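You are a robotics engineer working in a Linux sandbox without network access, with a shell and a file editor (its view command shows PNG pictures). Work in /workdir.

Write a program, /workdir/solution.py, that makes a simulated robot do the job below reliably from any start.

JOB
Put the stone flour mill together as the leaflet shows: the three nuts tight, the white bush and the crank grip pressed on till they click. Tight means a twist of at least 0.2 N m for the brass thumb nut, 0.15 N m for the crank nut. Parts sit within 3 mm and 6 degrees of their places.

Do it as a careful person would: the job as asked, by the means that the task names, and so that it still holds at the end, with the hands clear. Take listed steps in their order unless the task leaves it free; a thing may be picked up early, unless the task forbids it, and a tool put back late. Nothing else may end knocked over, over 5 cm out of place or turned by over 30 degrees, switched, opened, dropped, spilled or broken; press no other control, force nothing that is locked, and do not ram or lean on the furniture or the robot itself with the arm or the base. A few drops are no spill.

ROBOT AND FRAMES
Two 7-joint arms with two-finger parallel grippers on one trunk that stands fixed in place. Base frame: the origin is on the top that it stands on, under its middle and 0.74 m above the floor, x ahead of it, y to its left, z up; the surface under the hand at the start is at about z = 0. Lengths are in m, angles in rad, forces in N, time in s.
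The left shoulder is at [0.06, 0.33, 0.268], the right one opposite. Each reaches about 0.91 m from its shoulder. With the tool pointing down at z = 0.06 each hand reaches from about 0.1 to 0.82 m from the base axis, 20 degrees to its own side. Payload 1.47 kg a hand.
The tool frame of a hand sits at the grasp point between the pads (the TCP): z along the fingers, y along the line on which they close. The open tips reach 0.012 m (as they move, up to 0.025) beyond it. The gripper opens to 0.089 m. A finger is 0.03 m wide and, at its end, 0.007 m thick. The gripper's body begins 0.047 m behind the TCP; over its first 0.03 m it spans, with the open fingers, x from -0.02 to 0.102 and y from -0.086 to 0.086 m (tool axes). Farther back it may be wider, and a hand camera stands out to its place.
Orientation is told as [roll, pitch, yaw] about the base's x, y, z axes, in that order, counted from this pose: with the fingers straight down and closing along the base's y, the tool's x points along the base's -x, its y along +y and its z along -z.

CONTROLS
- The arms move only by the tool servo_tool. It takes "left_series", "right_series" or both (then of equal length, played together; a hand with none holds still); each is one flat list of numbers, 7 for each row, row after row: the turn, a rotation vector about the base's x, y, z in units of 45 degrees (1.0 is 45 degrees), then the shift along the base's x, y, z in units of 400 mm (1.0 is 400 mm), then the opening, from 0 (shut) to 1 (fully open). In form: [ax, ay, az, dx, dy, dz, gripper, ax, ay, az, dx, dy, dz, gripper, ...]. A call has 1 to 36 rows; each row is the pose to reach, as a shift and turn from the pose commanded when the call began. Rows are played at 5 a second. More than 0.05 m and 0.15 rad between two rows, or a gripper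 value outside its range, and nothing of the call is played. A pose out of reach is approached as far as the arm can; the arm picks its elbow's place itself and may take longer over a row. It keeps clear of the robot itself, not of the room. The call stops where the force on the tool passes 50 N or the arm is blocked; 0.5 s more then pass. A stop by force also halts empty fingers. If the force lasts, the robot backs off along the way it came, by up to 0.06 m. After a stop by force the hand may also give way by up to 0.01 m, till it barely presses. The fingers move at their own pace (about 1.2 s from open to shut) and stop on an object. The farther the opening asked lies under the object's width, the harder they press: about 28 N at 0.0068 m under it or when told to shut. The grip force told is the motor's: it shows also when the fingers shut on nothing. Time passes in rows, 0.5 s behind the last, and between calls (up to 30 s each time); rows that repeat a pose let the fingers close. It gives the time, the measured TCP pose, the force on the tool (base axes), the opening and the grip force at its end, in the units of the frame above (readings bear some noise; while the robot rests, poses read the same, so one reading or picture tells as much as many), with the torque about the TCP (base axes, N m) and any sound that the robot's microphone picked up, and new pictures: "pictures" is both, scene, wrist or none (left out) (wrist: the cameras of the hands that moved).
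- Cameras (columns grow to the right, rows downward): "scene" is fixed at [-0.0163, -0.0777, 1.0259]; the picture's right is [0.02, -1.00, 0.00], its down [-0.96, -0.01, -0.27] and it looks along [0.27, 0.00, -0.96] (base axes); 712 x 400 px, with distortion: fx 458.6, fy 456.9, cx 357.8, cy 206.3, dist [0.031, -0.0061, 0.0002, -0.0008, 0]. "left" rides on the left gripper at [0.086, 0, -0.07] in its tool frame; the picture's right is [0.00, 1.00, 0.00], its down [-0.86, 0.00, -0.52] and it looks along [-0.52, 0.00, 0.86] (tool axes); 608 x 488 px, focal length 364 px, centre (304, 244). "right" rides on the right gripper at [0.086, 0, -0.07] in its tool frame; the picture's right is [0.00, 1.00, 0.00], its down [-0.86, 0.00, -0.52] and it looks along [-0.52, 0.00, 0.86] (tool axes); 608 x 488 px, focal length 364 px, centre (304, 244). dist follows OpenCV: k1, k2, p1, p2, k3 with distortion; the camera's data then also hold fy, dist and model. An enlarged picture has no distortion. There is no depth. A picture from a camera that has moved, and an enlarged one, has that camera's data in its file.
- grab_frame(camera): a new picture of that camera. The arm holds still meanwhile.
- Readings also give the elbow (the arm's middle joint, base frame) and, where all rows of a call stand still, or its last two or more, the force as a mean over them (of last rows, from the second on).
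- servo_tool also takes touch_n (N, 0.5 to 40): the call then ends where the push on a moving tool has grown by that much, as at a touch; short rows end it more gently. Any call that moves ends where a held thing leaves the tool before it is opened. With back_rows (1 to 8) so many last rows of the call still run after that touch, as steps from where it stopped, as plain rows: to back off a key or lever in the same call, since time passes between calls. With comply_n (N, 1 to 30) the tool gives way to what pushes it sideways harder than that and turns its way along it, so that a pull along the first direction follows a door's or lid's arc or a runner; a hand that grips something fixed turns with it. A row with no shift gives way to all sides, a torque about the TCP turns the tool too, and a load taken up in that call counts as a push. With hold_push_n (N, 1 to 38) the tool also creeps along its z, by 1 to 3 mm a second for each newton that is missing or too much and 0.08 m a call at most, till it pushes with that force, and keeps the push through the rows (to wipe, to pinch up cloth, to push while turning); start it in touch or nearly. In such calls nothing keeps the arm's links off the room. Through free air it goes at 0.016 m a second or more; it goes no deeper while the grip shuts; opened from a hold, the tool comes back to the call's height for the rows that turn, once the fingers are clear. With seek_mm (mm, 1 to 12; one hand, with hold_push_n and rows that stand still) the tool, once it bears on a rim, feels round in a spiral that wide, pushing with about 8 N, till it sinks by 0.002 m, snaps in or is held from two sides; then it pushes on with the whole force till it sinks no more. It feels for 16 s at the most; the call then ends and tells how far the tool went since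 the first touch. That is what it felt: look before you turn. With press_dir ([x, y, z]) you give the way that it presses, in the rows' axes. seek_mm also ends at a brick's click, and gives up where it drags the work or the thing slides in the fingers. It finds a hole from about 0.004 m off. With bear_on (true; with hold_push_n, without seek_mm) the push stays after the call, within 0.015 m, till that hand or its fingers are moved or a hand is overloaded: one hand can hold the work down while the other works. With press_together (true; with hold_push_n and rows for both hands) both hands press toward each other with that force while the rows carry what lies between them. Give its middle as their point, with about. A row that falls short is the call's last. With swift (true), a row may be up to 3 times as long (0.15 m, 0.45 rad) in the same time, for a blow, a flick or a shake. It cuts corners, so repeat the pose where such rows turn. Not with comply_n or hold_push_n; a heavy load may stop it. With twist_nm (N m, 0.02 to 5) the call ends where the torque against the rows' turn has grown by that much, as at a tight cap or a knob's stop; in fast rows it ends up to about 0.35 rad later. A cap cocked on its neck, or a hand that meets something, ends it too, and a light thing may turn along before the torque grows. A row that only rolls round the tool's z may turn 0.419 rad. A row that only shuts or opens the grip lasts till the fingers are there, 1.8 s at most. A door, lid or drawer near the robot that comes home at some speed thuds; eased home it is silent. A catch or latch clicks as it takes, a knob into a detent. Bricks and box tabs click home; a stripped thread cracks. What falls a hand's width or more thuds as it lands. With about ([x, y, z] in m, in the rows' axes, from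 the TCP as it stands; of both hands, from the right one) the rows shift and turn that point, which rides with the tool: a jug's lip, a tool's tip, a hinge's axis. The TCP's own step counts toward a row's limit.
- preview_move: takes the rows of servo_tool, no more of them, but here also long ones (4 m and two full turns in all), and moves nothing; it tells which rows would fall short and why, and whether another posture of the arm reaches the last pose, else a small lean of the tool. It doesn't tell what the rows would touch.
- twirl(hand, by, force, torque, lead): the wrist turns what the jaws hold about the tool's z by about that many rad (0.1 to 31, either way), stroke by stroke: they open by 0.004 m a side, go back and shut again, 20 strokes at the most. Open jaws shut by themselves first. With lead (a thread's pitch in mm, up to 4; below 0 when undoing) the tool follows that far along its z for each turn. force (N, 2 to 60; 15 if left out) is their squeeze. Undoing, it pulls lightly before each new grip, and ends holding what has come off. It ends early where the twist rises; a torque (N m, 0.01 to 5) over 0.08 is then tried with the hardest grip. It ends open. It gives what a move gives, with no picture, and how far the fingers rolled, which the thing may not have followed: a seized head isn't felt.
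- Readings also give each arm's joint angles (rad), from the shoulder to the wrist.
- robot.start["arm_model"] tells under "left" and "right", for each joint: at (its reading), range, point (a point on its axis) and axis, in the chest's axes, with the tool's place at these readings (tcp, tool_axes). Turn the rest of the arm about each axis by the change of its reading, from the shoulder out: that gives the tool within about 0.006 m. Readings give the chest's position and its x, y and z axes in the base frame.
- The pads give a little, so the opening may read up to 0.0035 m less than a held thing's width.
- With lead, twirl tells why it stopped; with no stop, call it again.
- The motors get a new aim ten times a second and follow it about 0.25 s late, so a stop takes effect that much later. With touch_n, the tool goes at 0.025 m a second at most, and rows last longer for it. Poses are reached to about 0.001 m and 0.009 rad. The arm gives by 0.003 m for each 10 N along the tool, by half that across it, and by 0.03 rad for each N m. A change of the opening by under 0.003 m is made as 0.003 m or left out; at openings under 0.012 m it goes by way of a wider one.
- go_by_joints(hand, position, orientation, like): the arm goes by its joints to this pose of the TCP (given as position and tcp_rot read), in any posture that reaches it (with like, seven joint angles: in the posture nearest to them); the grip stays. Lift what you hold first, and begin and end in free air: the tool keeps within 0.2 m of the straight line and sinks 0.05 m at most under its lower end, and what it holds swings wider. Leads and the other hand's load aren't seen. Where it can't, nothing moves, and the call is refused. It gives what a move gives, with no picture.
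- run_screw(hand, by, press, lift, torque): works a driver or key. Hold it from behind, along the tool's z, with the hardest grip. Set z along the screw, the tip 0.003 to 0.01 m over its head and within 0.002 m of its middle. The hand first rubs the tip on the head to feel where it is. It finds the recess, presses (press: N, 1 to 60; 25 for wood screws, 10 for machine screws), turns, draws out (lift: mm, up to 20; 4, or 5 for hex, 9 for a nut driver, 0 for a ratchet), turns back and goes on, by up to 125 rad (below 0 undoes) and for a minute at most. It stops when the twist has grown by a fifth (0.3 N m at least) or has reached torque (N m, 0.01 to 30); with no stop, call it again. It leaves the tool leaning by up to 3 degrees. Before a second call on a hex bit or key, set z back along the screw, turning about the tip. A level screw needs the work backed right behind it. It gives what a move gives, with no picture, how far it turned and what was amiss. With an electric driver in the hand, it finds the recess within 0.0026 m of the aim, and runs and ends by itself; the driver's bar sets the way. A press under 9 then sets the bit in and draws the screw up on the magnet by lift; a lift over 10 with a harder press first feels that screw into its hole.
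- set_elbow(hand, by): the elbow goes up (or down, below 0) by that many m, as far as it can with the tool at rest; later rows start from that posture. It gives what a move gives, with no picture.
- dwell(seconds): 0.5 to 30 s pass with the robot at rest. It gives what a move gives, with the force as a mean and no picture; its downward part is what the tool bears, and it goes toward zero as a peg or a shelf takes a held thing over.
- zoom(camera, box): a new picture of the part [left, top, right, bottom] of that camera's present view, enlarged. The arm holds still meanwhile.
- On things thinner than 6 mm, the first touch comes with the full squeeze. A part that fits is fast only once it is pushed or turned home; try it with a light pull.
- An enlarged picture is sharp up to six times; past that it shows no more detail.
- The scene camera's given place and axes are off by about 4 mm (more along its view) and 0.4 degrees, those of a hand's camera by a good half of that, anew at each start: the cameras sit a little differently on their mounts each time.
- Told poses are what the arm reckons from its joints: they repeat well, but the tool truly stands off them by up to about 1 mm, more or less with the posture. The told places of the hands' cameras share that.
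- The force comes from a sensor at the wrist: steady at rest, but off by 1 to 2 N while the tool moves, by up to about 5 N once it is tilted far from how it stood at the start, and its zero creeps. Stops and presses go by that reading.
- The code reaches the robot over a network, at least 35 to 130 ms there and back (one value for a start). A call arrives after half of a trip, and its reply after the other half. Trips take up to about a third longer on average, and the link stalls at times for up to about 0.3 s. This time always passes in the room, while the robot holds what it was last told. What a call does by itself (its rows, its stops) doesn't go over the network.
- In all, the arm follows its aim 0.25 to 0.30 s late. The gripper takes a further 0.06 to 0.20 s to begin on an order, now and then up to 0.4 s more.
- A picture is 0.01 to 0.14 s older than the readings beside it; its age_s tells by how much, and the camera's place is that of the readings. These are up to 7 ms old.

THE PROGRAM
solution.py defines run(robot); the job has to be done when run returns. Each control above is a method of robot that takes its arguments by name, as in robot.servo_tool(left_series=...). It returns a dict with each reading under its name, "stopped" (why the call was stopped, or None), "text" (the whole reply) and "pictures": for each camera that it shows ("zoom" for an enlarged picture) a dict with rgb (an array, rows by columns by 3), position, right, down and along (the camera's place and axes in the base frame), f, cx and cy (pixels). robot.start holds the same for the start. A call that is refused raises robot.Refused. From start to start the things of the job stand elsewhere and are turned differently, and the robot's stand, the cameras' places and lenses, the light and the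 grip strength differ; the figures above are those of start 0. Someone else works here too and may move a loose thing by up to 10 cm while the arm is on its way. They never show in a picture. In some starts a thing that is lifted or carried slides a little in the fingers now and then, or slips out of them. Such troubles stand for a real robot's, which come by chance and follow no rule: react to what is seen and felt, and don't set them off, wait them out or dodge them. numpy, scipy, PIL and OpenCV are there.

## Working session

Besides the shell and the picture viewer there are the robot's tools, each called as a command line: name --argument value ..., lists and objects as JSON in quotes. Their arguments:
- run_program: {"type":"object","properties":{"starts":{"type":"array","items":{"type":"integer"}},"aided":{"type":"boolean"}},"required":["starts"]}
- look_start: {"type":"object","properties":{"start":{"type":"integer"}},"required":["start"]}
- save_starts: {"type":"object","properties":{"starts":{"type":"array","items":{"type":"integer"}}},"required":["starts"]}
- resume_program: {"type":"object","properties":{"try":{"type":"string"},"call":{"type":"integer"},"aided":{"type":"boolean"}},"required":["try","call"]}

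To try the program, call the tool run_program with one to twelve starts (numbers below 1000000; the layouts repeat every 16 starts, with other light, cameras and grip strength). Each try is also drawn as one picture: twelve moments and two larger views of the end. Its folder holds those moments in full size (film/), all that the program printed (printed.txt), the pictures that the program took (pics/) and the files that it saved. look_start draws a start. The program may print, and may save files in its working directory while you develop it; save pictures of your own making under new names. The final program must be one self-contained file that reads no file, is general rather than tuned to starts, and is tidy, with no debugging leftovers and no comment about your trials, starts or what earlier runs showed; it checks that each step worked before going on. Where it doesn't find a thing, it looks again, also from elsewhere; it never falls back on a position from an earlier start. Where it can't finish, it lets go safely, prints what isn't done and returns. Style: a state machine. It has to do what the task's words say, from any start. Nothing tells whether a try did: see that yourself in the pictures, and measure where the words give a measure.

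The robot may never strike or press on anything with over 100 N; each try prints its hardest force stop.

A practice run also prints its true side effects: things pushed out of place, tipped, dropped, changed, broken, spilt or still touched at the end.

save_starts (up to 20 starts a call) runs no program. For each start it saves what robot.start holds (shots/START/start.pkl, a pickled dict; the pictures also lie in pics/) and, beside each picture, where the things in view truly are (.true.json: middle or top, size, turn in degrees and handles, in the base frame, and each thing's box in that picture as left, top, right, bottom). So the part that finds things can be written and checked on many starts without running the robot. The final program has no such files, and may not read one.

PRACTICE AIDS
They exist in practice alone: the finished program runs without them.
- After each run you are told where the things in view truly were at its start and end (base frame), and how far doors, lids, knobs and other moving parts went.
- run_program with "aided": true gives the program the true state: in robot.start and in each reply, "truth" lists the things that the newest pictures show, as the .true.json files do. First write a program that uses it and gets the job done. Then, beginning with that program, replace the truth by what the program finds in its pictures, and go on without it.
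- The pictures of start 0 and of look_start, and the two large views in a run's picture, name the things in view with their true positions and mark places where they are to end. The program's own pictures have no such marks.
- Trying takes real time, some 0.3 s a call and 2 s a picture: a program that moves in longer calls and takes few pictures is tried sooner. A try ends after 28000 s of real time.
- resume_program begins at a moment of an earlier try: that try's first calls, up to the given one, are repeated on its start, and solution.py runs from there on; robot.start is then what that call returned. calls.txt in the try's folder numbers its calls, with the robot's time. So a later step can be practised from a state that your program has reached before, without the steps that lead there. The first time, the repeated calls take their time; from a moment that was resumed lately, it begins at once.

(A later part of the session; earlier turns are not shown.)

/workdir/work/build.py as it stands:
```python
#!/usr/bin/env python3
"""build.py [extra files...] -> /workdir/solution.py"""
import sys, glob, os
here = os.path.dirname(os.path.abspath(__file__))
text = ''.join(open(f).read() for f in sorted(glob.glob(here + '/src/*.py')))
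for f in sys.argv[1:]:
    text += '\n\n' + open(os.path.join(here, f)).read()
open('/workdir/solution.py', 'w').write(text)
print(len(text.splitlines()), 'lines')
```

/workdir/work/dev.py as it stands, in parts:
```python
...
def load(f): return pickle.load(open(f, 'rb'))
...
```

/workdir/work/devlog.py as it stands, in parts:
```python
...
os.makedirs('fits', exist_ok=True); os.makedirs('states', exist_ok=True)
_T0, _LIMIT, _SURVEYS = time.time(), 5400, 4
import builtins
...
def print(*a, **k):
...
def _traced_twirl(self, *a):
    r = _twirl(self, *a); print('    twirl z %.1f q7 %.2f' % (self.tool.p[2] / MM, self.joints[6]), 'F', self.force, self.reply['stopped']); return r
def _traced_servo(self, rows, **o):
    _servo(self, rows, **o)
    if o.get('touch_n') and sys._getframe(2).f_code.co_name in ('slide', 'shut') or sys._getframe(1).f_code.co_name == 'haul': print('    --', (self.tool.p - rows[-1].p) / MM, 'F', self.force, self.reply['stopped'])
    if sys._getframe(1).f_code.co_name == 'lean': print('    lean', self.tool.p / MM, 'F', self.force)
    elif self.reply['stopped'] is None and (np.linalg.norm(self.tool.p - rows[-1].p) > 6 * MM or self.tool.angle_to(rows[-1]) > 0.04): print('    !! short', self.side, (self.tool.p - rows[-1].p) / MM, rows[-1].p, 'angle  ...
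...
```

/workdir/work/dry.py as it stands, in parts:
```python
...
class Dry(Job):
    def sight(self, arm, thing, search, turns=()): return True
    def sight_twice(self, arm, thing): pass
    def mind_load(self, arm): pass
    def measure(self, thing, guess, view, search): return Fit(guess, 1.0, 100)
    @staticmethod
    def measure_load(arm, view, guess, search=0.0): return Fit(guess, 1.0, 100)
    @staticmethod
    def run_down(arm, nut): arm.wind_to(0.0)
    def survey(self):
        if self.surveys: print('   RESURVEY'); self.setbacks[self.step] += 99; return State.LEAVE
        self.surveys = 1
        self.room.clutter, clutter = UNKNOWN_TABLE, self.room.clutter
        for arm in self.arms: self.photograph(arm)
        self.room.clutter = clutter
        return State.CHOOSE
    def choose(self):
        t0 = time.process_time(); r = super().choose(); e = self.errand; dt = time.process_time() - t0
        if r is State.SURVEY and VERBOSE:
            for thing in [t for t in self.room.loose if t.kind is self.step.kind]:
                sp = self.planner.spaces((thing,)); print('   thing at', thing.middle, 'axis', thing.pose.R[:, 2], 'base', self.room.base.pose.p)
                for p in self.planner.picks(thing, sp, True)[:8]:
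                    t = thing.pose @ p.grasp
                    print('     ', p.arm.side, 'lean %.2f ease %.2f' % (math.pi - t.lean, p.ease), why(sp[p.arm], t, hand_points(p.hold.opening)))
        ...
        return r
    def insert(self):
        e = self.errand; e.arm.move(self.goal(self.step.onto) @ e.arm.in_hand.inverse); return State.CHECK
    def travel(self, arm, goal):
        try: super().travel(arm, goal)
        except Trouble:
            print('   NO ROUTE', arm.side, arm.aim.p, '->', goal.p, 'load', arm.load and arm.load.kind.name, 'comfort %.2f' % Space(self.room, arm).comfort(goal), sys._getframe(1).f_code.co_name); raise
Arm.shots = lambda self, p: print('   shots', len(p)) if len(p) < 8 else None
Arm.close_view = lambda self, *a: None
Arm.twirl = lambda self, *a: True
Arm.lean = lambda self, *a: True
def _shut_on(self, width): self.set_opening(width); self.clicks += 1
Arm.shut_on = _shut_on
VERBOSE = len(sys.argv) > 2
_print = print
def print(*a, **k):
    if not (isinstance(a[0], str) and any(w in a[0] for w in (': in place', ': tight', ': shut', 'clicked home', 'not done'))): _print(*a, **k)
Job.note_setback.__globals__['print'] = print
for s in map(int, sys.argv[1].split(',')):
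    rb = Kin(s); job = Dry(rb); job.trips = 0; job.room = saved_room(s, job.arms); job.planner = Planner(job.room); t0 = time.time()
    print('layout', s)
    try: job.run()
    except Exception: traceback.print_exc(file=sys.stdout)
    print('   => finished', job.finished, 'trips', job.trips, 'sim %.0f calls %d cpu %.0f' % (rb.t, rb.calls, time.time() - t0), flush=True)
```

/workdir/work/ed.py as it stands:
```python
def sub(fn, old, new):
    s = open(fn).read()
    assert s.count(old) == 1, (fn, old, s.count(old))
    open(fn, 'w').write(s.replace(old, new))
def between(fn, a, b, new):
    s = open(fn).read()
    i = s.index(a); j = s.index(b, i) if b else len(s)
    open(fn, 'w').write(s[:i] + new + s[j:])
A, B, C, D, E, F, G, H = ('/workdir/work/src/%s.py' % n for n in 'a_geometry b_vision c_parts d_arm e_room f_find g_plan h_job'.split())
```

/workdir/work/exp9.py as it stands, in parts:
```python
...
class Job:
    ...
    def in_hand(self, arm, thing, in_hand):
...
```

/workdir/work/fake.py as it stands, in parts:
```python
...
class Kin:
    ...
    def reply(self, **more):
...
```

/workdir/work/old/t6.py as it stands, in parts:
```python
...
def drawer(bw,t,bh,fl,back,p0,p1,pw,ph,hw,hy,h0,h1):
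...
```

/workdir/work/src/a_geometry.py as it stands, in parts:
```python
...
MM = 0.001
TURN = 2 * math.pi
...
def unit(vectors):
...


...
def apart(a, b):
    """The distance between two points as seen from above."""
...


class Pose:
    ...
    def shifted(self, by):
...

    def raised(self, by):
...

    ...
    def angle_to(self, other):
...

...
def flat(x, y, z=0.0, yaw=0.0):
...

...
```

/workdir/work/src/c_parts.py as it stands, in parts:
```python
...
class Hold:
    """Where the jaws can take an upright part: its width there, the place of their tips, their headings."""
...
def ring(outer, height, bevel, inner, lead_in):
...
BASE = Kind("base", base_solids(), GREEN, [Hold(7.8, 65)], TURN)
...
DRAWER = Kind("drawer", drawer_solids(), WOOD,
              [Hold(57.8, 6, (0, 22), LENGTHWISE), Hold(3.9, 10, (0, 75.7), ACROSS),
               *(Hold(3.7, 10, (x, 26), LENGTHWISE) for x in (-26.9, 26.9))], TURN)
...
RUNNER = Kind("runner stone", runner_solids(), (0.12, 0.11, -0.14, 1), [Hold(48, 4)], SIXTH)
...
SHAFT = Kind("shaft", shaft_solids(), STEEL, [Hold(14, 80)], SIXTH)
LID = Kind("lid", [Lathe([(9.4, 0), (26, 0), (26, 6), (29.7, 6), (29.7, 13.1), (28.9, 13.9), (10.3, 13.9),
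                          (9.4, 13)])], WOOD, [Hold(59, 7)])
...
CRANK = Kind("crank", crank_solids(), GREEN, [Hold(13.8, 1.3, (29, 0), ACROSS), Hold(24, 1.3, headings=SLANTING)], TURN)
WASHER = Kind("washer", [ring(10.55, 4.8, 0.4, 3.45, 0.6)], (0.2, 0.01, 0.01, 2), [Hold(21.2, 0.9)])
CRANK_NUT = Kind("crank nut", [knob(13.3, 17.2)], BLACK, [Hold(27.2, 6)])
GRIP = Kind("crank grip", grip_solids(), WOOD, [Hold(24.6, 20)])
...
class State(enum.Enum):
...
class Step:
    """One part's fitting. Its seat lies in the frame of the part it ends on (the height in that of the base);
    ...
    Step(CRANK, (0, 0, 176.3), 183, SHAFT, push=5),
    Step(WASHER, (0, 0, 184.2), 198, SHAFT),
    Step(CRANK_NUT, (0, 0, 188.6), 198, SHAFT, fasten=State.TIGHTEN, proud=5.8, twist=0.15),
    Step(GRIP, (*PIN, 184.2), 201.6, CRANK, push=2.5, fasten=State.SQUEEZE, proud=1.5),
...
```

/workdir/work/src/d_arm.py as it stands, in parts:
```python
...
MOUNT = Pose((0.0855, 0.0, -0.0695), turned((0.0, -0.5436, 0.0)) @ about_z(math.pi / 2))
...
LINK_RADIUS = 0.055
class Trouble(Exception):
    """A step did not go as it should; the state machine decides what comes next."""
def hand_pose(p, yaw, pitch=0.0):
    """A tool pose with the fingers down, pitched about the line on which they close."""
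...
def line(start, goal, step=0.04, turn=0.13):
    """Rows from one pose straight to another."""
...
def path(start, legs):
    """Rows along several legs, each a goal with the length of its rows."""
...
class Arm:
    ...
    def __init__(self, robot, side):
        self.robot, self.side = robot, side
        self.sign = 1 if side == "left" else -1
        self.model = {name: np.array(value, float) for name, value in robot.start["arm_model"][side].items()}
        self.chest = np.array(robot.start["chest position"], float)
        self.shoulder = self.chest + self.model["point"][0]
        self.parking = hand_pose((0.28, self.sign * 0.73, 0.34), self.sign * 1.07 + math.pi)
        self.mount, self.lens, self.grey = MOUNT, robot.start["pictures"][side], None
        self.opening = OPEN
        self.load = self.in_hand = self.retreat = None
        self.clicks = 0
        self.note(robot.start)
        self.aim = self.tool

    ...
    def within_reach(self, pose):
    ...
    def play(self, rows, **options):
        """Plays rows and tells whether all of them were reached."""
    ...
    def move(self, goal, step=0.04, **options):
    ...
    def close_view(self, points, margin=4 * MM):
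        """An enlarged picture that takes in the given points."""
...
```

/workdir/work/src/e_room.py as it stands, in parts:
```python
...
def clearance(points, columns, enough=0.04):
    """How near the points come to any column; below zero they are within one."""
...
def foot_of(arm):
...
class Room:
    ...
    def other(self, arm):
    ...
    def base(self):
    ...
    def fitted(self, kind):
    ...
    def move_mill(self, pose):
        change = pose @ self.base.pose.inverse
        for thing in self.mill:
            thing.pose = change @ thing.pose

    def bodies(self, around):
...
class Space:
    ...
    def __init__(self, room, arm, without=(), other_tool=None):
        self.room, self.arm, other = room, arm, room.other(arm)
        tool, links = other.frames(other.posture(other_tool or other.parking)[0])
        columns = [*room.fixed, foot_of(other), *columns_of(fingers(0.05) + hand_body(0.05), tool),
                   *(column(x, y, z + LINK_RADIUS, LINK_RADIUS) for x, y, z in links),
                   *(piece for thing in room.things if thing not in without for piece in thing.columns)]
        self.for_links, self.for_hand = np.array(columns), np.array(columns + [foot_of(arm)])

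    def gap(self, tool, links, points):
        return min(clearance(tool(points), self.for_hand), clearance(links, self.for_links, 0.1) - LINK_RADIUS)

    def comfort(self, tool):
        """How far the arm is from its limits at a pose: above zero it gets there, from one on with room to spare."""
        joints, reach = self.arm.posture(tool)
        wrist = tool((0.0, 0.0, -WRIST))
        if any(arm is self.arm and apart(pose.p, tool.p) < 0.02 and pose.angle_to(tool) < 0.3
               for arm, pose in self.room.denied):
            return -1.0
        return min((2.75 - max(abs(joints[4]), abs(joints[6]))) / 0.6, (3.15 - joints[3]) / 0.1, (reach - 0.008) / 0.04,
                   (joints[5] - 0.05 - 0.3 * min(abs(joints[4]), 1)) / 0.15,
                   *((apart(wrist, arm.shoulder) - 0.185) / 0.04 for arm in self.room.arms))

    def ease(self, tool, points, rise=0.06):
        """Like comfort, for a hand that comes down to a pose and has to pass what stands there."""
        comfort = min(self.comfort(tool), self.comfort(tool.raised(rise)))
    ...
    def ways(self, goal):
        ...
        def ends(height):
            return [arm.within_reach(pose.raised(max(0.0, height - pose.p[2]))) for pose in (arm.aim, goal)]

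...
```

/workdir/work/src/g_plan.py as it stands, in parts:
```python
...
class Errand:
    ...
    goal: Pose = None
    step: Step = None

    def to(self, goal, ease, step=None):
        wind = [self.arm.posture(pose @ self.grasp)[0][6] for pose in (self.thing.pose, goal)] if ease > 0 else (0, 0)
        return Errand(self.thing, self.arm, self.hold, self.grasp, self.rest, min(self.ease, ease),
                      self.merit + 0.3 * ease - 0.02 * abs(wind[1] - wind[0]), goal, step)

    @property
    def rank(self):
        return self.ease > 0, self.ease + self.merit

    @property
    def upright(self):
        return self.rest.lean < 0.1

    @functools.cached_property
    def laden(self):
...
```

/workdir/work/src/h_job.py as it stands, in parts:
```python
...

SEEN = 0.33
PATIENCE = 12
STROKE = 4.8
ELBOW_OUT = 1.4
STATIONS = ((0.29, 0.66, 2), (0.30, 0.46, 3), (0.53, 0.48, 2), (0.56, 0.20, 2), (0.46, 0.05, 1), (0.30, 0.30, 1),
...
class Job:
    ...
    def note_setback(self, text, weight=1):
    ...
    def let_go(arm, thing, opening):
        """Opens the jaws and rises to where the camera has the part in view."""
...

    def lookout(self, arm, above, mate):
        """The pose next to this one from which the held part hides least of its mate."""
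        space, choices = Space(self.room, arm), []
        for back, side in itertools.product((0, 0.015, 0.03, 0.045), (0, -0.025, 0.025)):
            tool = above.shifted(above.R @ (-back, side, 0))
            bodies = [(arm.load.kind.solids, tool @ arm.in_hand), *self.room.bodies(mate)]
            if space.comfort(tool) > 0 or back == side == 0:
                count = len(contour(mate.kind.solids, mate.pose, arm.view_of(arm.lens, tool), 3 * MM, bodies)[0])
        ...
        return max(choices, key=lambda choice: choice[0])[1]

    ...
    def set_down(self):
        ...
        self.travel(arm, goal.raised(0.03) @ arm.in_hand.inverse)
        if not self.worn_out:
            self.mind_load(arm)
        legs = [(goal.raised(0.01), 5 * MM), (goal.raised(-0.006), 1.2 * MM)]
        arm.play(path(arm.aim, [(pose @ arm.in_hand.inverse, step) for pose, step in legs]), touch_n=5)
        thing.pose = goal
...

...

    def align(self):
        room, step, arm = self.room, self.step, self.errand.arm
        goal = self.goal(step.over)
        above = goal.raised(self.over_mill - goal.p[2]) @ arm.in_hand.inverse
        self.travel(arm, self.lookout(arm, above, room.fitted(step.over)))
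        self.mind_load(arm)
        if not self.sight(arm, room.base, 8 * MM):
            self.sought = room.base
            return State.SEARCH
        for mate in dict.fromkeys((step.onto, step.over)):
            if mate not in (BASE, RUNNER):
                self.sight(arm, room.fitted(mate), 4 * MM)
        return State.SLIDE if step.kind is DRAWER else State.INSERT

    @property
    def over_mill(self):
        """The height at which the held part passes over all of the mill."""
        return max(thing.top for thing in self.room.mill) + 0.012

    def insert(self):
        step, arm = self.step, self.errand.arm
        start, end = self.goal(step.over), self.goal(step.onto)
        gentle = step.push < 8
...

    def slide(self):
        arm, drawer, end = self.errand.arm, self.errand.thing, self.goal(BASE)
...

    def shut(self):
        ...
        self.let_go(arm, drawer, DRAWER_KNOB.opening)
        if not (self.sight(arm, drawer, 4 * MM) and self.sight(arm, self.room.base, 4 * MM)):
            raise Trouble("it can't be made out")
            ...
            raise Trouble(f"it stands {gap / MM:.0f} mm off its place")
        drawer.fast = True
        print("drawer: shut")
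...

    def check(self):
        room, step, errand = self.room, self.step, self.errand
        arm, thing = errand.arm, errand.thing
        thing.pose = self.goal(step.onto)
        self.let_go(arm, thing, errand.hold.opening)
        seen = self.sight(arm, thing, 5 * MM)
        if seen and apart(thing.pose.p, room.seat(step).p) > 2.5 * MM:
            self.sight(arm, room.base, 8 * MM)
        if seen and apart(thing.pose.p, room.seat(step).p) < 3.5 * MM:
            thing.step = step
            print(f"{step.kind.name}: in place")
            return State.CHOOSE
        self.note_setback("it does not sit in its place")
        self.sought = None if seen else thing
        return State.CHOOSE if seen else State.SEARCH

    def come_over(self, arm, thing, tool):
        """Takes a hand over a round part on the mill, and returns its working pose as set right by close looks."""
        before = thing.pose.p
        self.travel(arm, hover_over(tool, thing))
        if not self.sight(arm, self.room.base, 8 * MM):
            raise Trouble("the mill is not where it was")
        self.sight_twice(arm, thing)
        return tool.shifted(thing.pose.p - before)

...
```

```bash
cd /workdir/work; cat > p1.py <<'EOF'
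from ed import *
sub(D, '''        self.parking = hand_pose((0.28, self.sign * 0.73, 0.34), self.sign * 1.07 + math.pi)
''', '''        self.parking = hand_pose(self.shoulder * (1, 1, 0) + (0.02, self.sign * 0.42, 0.35), -self.sign * TURN / 4)
''')
sub(E, '''        change = pose @ self.base.pose.inverse
''', '''        before, after = (flat(*each.p[:2], yaw=each.yaw) for each in (self.base.pose, pose))
''')
sub(E, '''            thing.pose = change @ thing.pose
''', '''            thing.pose = after @ before.inverse @ thing.pose
''')
sub(E, '''        self.for_links, self.for_hand = np.array(columns), np.array(columns + [foot_of(arm)])

    def gap(self, tool, links, points):
        return min(clearance(tool(points), self.for_hand), clearance(links, self.for_links, 0.1) - LINK_RADIUS)
''', '''        self.for_links, self.for_hand = np.array(columns), np.array(columns + [foot_of(arm)])
        self.housing = other.shoulder + (0.025, 0, 0)

    def leeway(self, tool):
        """How far the gripper and its camera are from the zone that the robot keeps free round the other shoulder."""
        return min(apart(point, self.housing) - radius + np.interp(point[2], (0.13, 0.25), (0.04, 0.0))
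                   for point, radius in ((tool((0, 0, -0.06)), 0.18), (tool(MOUNT.p), 0.145)))

    def lifted(self, pose, height):
        """A pose raised to a height, and moved over as far as it takes for the arm to get there."""
        pose = pose.raised(max(0.0, height - pose.p[2]))
        away = unit((pose.p - self.housing) * (1, 1, 0))
        return self.arm.within_reach(pose.shifted(away * 1.2 * max(0.012 - self.leeway(pose), 0.0)))

    def gap(self, tool, links, points):
        return min(clearance(tool(points), self.for_hand), clearance(links, self.for_links, 0.1) - LINK_RADIUS,
                   self.leeway(tool) + 0.012)
''')
sub(E, '''(joints[5] - 0.05 - 0.3 * min(abs(joints[4]), 1)) / 0.15,
''', '''(joints[5] - 0.05 - 0.3 * min(abs(joints[4]), 1)) / 0.15, self.leeway(tool) / 0.03,
''')
sub(E, '''[arm.within_reach(pose.raised(max(0.0, height - pose.p[2]))) for pose in (arm.aim, goal)]''', '''[self.lifted(pose, height) for pose in (arm.aim, goal)]''')
sub(C, '''    Step(WASHER, (0, 0, 184.2), 198, SHAFT),
    Step(CRANK_NUT, (0, 0, 188.6), 198, SHAFT, fasten''', '''    Step(WASHER, (0, 0, 184.2), 198, LID, push=7),
    Step(CRANK_NUT, (0, 0, 188.6), 198, LID, fasten''')
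sub(C, '''ring(10.55, 4.8, 0.4, 3.45, 0.6)], (0.2, 0.01, 0.01, 2), [Hold(21.2, 0.9)]''', '''ring(10.7, 4.8, 0.4, 3.45, 0.6)], (0.2, 0.01, 0.01, 2), [Hold(21.6, 0.9)]''')

between(H, '    def mind_load(self, arm):', '    def lookout(', '''    def mind_load(self, arm):
        """Tells whether the held part can be made out, and notes it if it has slid since it was taken.
        A picture tells little along its line of sight, so a shift that way counts for less."""
        if arm.width < self.errand.hold.width - 3 * MM:
            raise Trouble("it is no longer held")
        first, middle = self.first_sight, arm.load.kind.middle
        view = arm.close_view(arm.load.corners, 8 * MM)
        fit = self.measure_load(arm, view, first.pose)
        if fit.share < 0.85 * first.share:
            wide = self.measure_load(arm, view, first.pose, 8 * MM)
            fit = wide if wide.share > 1.15 * fit.share else fit
        if fit.share < 0.15:
            return False
        shift, ray = fit.pose(middle) - first.pose(middle), unit(first.pose(middle) - arm.mount.p)
        if np.linalg.norm(shift - 0.75 * (shift @ ray) * ray) > 0.8 * MM or fit.pose.angle_to(first.pose) > 0.05:
            arm.in_hand = fit.pose @ first.pose.inverse @ arm.in_hand
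            arm.load.pose, self.first_sight = arm.tool @ arm.in_hand, fit
        return True

''')
sub(H, '''        if not self.worn_out:
            self.mind_load(arm)
        legs = [(goal.raised(0.01), 5 * MM), (goal.raised(-0.006), 1.2 * MM)]
''', '''        legs = [(goal.raised(0.01), 5 * MM)] * self.mind_load(arm) + [(goal.raised(-0.006), 1.2 * MM)]
''')
between(H, '    def align(self):', '    @property\n    def over_mill', '''    def align(self):
        room, step, arm = self.room, self.step, self.errand.arm
        goal = self.goal(step.over)
        above = goal.raised(self.over_mill - goal.p[2]) @ arm.in_hand.inverse
        self.travel(arm, self.lookout(arm, above, room.fitted(step.over)))
        if not self.mind_load(arm) or (arm.in_hand @ self.errand.grasp).lean > 0.25:
            raise Trouble("it sits askew in the fingers")
        if not self.sight_mates(arm):
            self.sought = room.base
            return State.SEARCH
        return State.SLIDE if step.kind is DRAWER else State.INSERT

    def sight_mates(self, arm):
        """Looks at the base and at what the step's part goes on, and tells whether the base was there."""
        if not self.sight(arm, self.room.base, 8 * MM):
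            return False
        for mate in dict.fromkeys((self.step.onto, self.step.over)):
            if mate not in (BASE, RUNNER):
                self.sight(arm, self.room.fitted(mate), 4 * MM)
        return True

''')
between(H, '    def insert(self):', '    def slide(self):', '''    def insert(self):
        step, arm = self.step, self.errand.arm
        start, end = self.goal(step.over), self.goal(step.onto)
        rest, past = end.p[2], -0.5 * MM if step.kind is GRIP else 4 * MM

        def tool(pose, height):
            return pose.raised(height - pose.p[2]) @ arm.in_hand.inverse

        def short():
            return arm.load.pose.p[2] - rest

        def go_on():
            """Gives way to what pushes from the side and goes on down, for as long as that gets further."""
            before = math.inf
            while SEATED < short() < before - MM:
                before, eased = short(), arm.aim.shifted(GIVE * (arm.force - free) * (1, 1, 0))
                arm.play([eased.raised(MM)] + line(eased, eased.raised(-before - past), 1.5 * MM), touch_n=step.push)

        free = arm.force
        legs = [(tool(start, self.over_mill), 0.02), (tool(start, step.entry + 3 * MM), 5 * MM)]
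        if step.entry > rest + 0.01:
            legs += [(tool(start, step.entry - 4 * MM), MM), (tool(end, rest + 5 * MM), 3 * MM)]
        arm.play(path(arm.aim, [*legs, (tool(end, rest - past), MM)]), touch_n=step.push)
        go_on()
        if short() > SEATED and step.push > 8:
            arm.play([arm.aim] * 3, hold_push_n=9, seek_mm=3)
            go_on()
        if short() <= SEATED or (step.fasten is State.TIGHTEN and arm.load.pose.p[2] < step.entry - 1.5 * MM):
            return State.CHECK
        self.note_setback(f"it stuck {short() / MM:.0f} mm over its seat")
        arm.move(arm.aim.raised(self.over_mill - arm.load.pose.p[2]), 0.01)
        return State.ALIGN if self.setbacks[step] % 3 else State.RECOVER

''')
sub(H, '''SEEN = 0.33
''', '''SEEN = 0.33
SEATED = 1.8 * MM
GIVE = 0.15 * MM
''')
between(H, '''        if not (self.sight(arm, drawer, 4 * MM) and self.sight(arm, self.room.base, 4 * MM)):''', '''        drawer.fast = True''', '''        felt = drawer.pose
        if not (self.sight(arm, drawer, 4 * MM) and self.sight(arm, self.room.base, 4 * MM)):
            raise Trouble("it can't be made out")
        gaps_left = [apart(pose.p, self.room.base.pose(step.at)) for pose in (felt, drawer.pose)]
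        if min(gaps_left) > 1.5 * MM or max(gaps_left) > 5 * MM:
            raise Trouble(f"it stands {max(gaps_left) / MM:.0f} mm off its place")
''')
between(H, '    def check(self):', '    def come_over(', '''    def check(self):
        step, arm, thing = self.step, self.errand.arm, self.errand.thing

        def sits():
            seat = self.room.seat(step).p
            return apart(thing.pose.p, seat) < 3 * MM and (step.fasten or thing.pose.p[2] < seat[2] + 2.5 * MM)

        thing.pose = self.goal(step.onto)
        self.let_go(arm, thing, self.errand.hold.opening)
        if not (self.sight(arm, thing, 5 * MM) and sits()):
            arm.move(arm.aim.raised(max(self.over_mill + 0.03 - arm.aim.p[2], 0.0)))
            self.sight_mates(arm)
            thing.pose, self.sought = self.goal(step.onto), thing
            self.sight_twice(arm, thing)
            self.sought = None
        if sits():
            thing.step = step
            print(f"{step.kind.name}: in place")
        else:
            self.note_setback("it does not sit in its place")
        return State.CHOOSE

''')
sub('devlog.py', "_T0, _LIMIT, _SURVEYS = time.time(), 5400, 4", "_T0, _LIMIT, _SURVEYS = time.time(), 5400, 10")
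sub('devlog.py', "in ('slide', 'shut') or", "in ('slide', 'shut', 'insert', 'go_on') or o.get('seek_mm') or")
sub('devlog.py', "'F', self.force, self.reply['stopped'])\n    if sys", "'F', self.force, str(self.reply['stopped'])[:18], 'SEEK ' + self.reply['text'][:200] if o.get('seek_mm') else '')\n    if sys")
EOF
python3 p1.py && python3 build.py devlog.py && cat dry.py fake.py | head -120
```

```text
2524 lines
from why import *
import sys, traceback
class Dry(Job):
    def sight(self, arm, thing, search, turns=()): return True
    def sight_twice(self, arm, thing): pass
    def mind_load(self, arm): pass
    def measure(self, thing, guess, view, search): return Fit(guess, 1.0, 100)
    @staticmethod
    def measure_load(arm, view, guess, search=0.0): return Fit(guess, 1.0, 100)
    @staticmethod
    def run_down(arm, nut): arm.wind_to(0.0)
    def survey(self):
        if self.surveys: print('   RESURVEY'); self.setbacks[self.step] += 99; return State.LEAVE
        self.surveys = 1
        self.room.clutter, clutter = UNKNOWN_TABLE, self.room.clutter
        for arm in self.arms: self.photograph(arm)
        self.room.clutter = clutter
        return State.CHOOSE
    def choose(self):
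        t0 = time.process_time(); r = super().choose(); e = self.errand; dt = time.process_time() - t0
        if r is State.SURVEY and VERBOSE:
            for thing in [t for t in self.room.loose if t.kind is self.step.kind]:
                sp = self.planner.spaces((thing,)); print('   thing at', thing.middle, 'axis', thing.pose.R[:, 2], 'base', self.room.base.pose.p)
                for p in self.planner.picks(thing, sp, True)[:8]:
                    t = thing.pose @ p.grasp
                    print('     ', p.arm.side, 'lean %.2f ease %.2f' % (math.pi - t.lean, p.ease), why(sp[p.arm], t, hand_points(p.hold.opening)))
        if r is State.LOCATE:
            tool = e.thing.pose @ e.grasp
            if not e.step or e.ease < 0.5 or dt > 5:
                print('  ', self.step.kind.name + ':', e.thing.kind.name, e.arm.side, 'from', e.thing.middle[:2].round(2), 'to', 'SEAT' if e.step else (e.goal.p[:2].round(2), round(math.degrees(e.goal.yaw))), 'ease %.2f' % e.ease, 'w %.0f' % (e.hold.width / MM), 'lean %.2f' % (math.pi - tool.lean), 'cpu %.0f' % dt, flush=True)
            if e.ease < 0.5 and VERBOSE:
                sp = Space(self.room, e.arm, (e.thing,))
                print('        pick ', why(sp, tool, hand_points(e.hold.opening)))
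                print('        place', why(sp, e.goal.raised(0.01 if e.step else 0) @ e.grasp, hand_points(e.hold.opening)))
            self.trips += 1
        return r
    def insert(self):
        e = self.errand; e.arm.move(self.goal(self.step.onto) @ e.arm.in_hand.inverse); return State.CHECK
    def travel(self, arm, goal):
        try: super().travel(arm, goal)
        except Trouble:
            print('   NO ROUTE', arm.side, arm.aim.p, '->', goal.p, 'load', arm.load and arm.load.kind.name, 'comfort %.2f' % Space(self.room, arm).comfort(goal), sys._getframe(1).f_code.co_name); raise
Arm.shots = lambda self, p: print('   shots', len(p)) if len(p) < 8 else None
Arm.close_view = lambda self, *a: None
Arm.twirl = lambda self, *a: True
Arm.lean = lambda self, *a: True
def _shut_on(self, width): self.set_opening(width); self.clicks += 1
Arm.shut_on = _shut_on
VERBOSE = len(sys.argv) > 2
_print = print
def print(*a, **k):
    if not (isinstance(a[0], str) and any(w in a[0] for w in (': in place', ': tight', ': shut', 'clicked home', 'not done'))): _print(*a, **k)
Job.note_setback.__globals__['print'] = print
for s in map(int, sys.argv[1].split(',')):
    rb = Kin(s); job = Dry(rb); job.trips = 0; job.room = saved_room(s, job.arms); job.planner = Planner(job.room); t0 = time.time()
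    print('layout', s)
    try: job.run()
    except Exception: traceback.print_exc(file=sys.stdout)
    print('   => finished', job.finished, 'trips', job.trips, 'sim %.0f calls %d cpu %.0f' % (rb.t, rb.calls, time.time() - t0), flush=True)
from sv import *
class Kin:
    """Kinematic stand-in: plays rows perfectly."""
    class Refused(Exception): pass
    def __init__(self, s):
        self.start = start(s); self.state = dict(self.start); self.t = 0.0; self.calls = 0
        self.arms = {side: Arm(self, side) for side in SIDES}; self.widths = None; self.log = []
    def put(self, side, pose, width=None, joints=None):
        a = self.arms[side]; j, reach = a.posture(pose)
        if joints is not None: j = np.array(joints)
        elif abs(self.state[side + '_joint angles'][2]) > 0.01:
            j0 = np.array(self.state[side + '_joint angles'])
            def miss(q): t = a.frames(q)[0]; return np.r_[t.p - pose.p, turn_of(t.R @ pose.R.T), 0.003 * (q - j0)]
            j = least_squares(miss, j0).x
        if joints is None and np.abs(j - self.state[side + '_joint angles'])[6] > 6: print('      ?? wind jump')
        if reach < 0 or abs(j[6]) > 3.0: print('      ?? limit', side, pose.p, j, reach)
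        self.state[side + '_position'] = pose.p; self.state[side + '_tcp_rot'] = Rotation.from_matrix(pose.R @ DOWN).as_euler('xyz')
        self.state[side + '_joint angles'] = j
        if width is not None: self.state[side + '_gripper_width'] = width
    def reply(self, **more):
        self.calls += 1
        return {**self.state, 't': self.t, 'stopped': None, **more}
    def servo_tool(self, left_series=None, right_series=None, **o):
        side = 'left' if left_series else 'right'; rows = np.reshape(left_series or right_series, (-1, 7))
        pose = tool_of(self.state, side); last = rows[-1]
        prev = np.zeros(7)
        for r in rows:
            assert np.linalg.norm(r[3:6] - prev[3:6]) * 0.4 <= 0.0501, 'long row'
            prev = r
        self.t += 0.2 * len(rows) + 0.7; assert len(rows) <= 36
        self.put(side, Pose(pose.p + 0.4 * last[3:6], turned(last[:3] * math.pi / 4) @ pose.R), max(last[6] * OPEN, self.widths or 0))
        return self.reply()
    def go_by_joints(self, hand, position, orientation, like):
        self.t += 1 + 1.0 * np.abs(np.array(like) - self.state[hand + '_joint angles']).max()
        self.put(hand, Pose(position, Rotation.from_euler('xyz', orientation).as_matrix() @ DOWN), joints=like)
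        return self.reply()
    def grab_frame(self, camera): return self.reply(pictures=self.start['pictures'])
    def dwell(self, seconds): return self.reply()
```

```bash
cd /workdir/work; sed -i 's/def mind_load(self, arm): pass/def mind_load(self, arm): return True/' dry.py; (timeout 550 python3 dry.py 0,1,2,3,4,5,6,7 > d1.txt 2>&1 &) ; timeout 550 python3 dry.py 8,9,10,11,12,13,14,15 > d2.txt 2>&1; sleep 20; grep -hE "layout|=>|NO ROUTE|RESURVEY|\?\?|Error|could not|found no" d1.txt d2.txt | cut -c1-200
```

```text
layout 0
   => finished True trips 25 sim 605 calls 373 cpu 13
layout 1
   => finished True trips 28 sim 677 calls 412 cpu 14
layout 2
   => finished True trips 26 sim 648 calls 388 cpu 16
layout 3
   => finished True trips 27 sim 612 calls 377 cpu 15
layout 4
   => finished True trips 26 sim 613 calls 378 cpu 14
layout 5
   => finished True trips 26 sim 614 calls 370 cpu 14
layout 6
   => finished True trips 26 sim 608 calls 371 cpu 15
layout 7
   => finished True trips 26 sim 652 calls 393 cpu 13
layout 8
   => finished True trips 26 sim 624 calls 384 cpu 14
layout 9
   => finished True trips 24 sim 621 calls 370 cpu 16
layout 10
   => finished True trips 24 sim 574 calls 359 cpu 14
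layout 11
   => finished True trips 27 sim 611 calls 371 cpu 14
layout 12
   => finished True trips 23 sim 533 calls 335 cpu 12
layout 13
   => finished True trips 24 sim 610 calls 373 cpu 17
layout 14
   => finished True trips 24 sim 581 calls 358 cpu 12
layout 15
   => finished True trips 23 sim 561 calls 346 cpu 12
```

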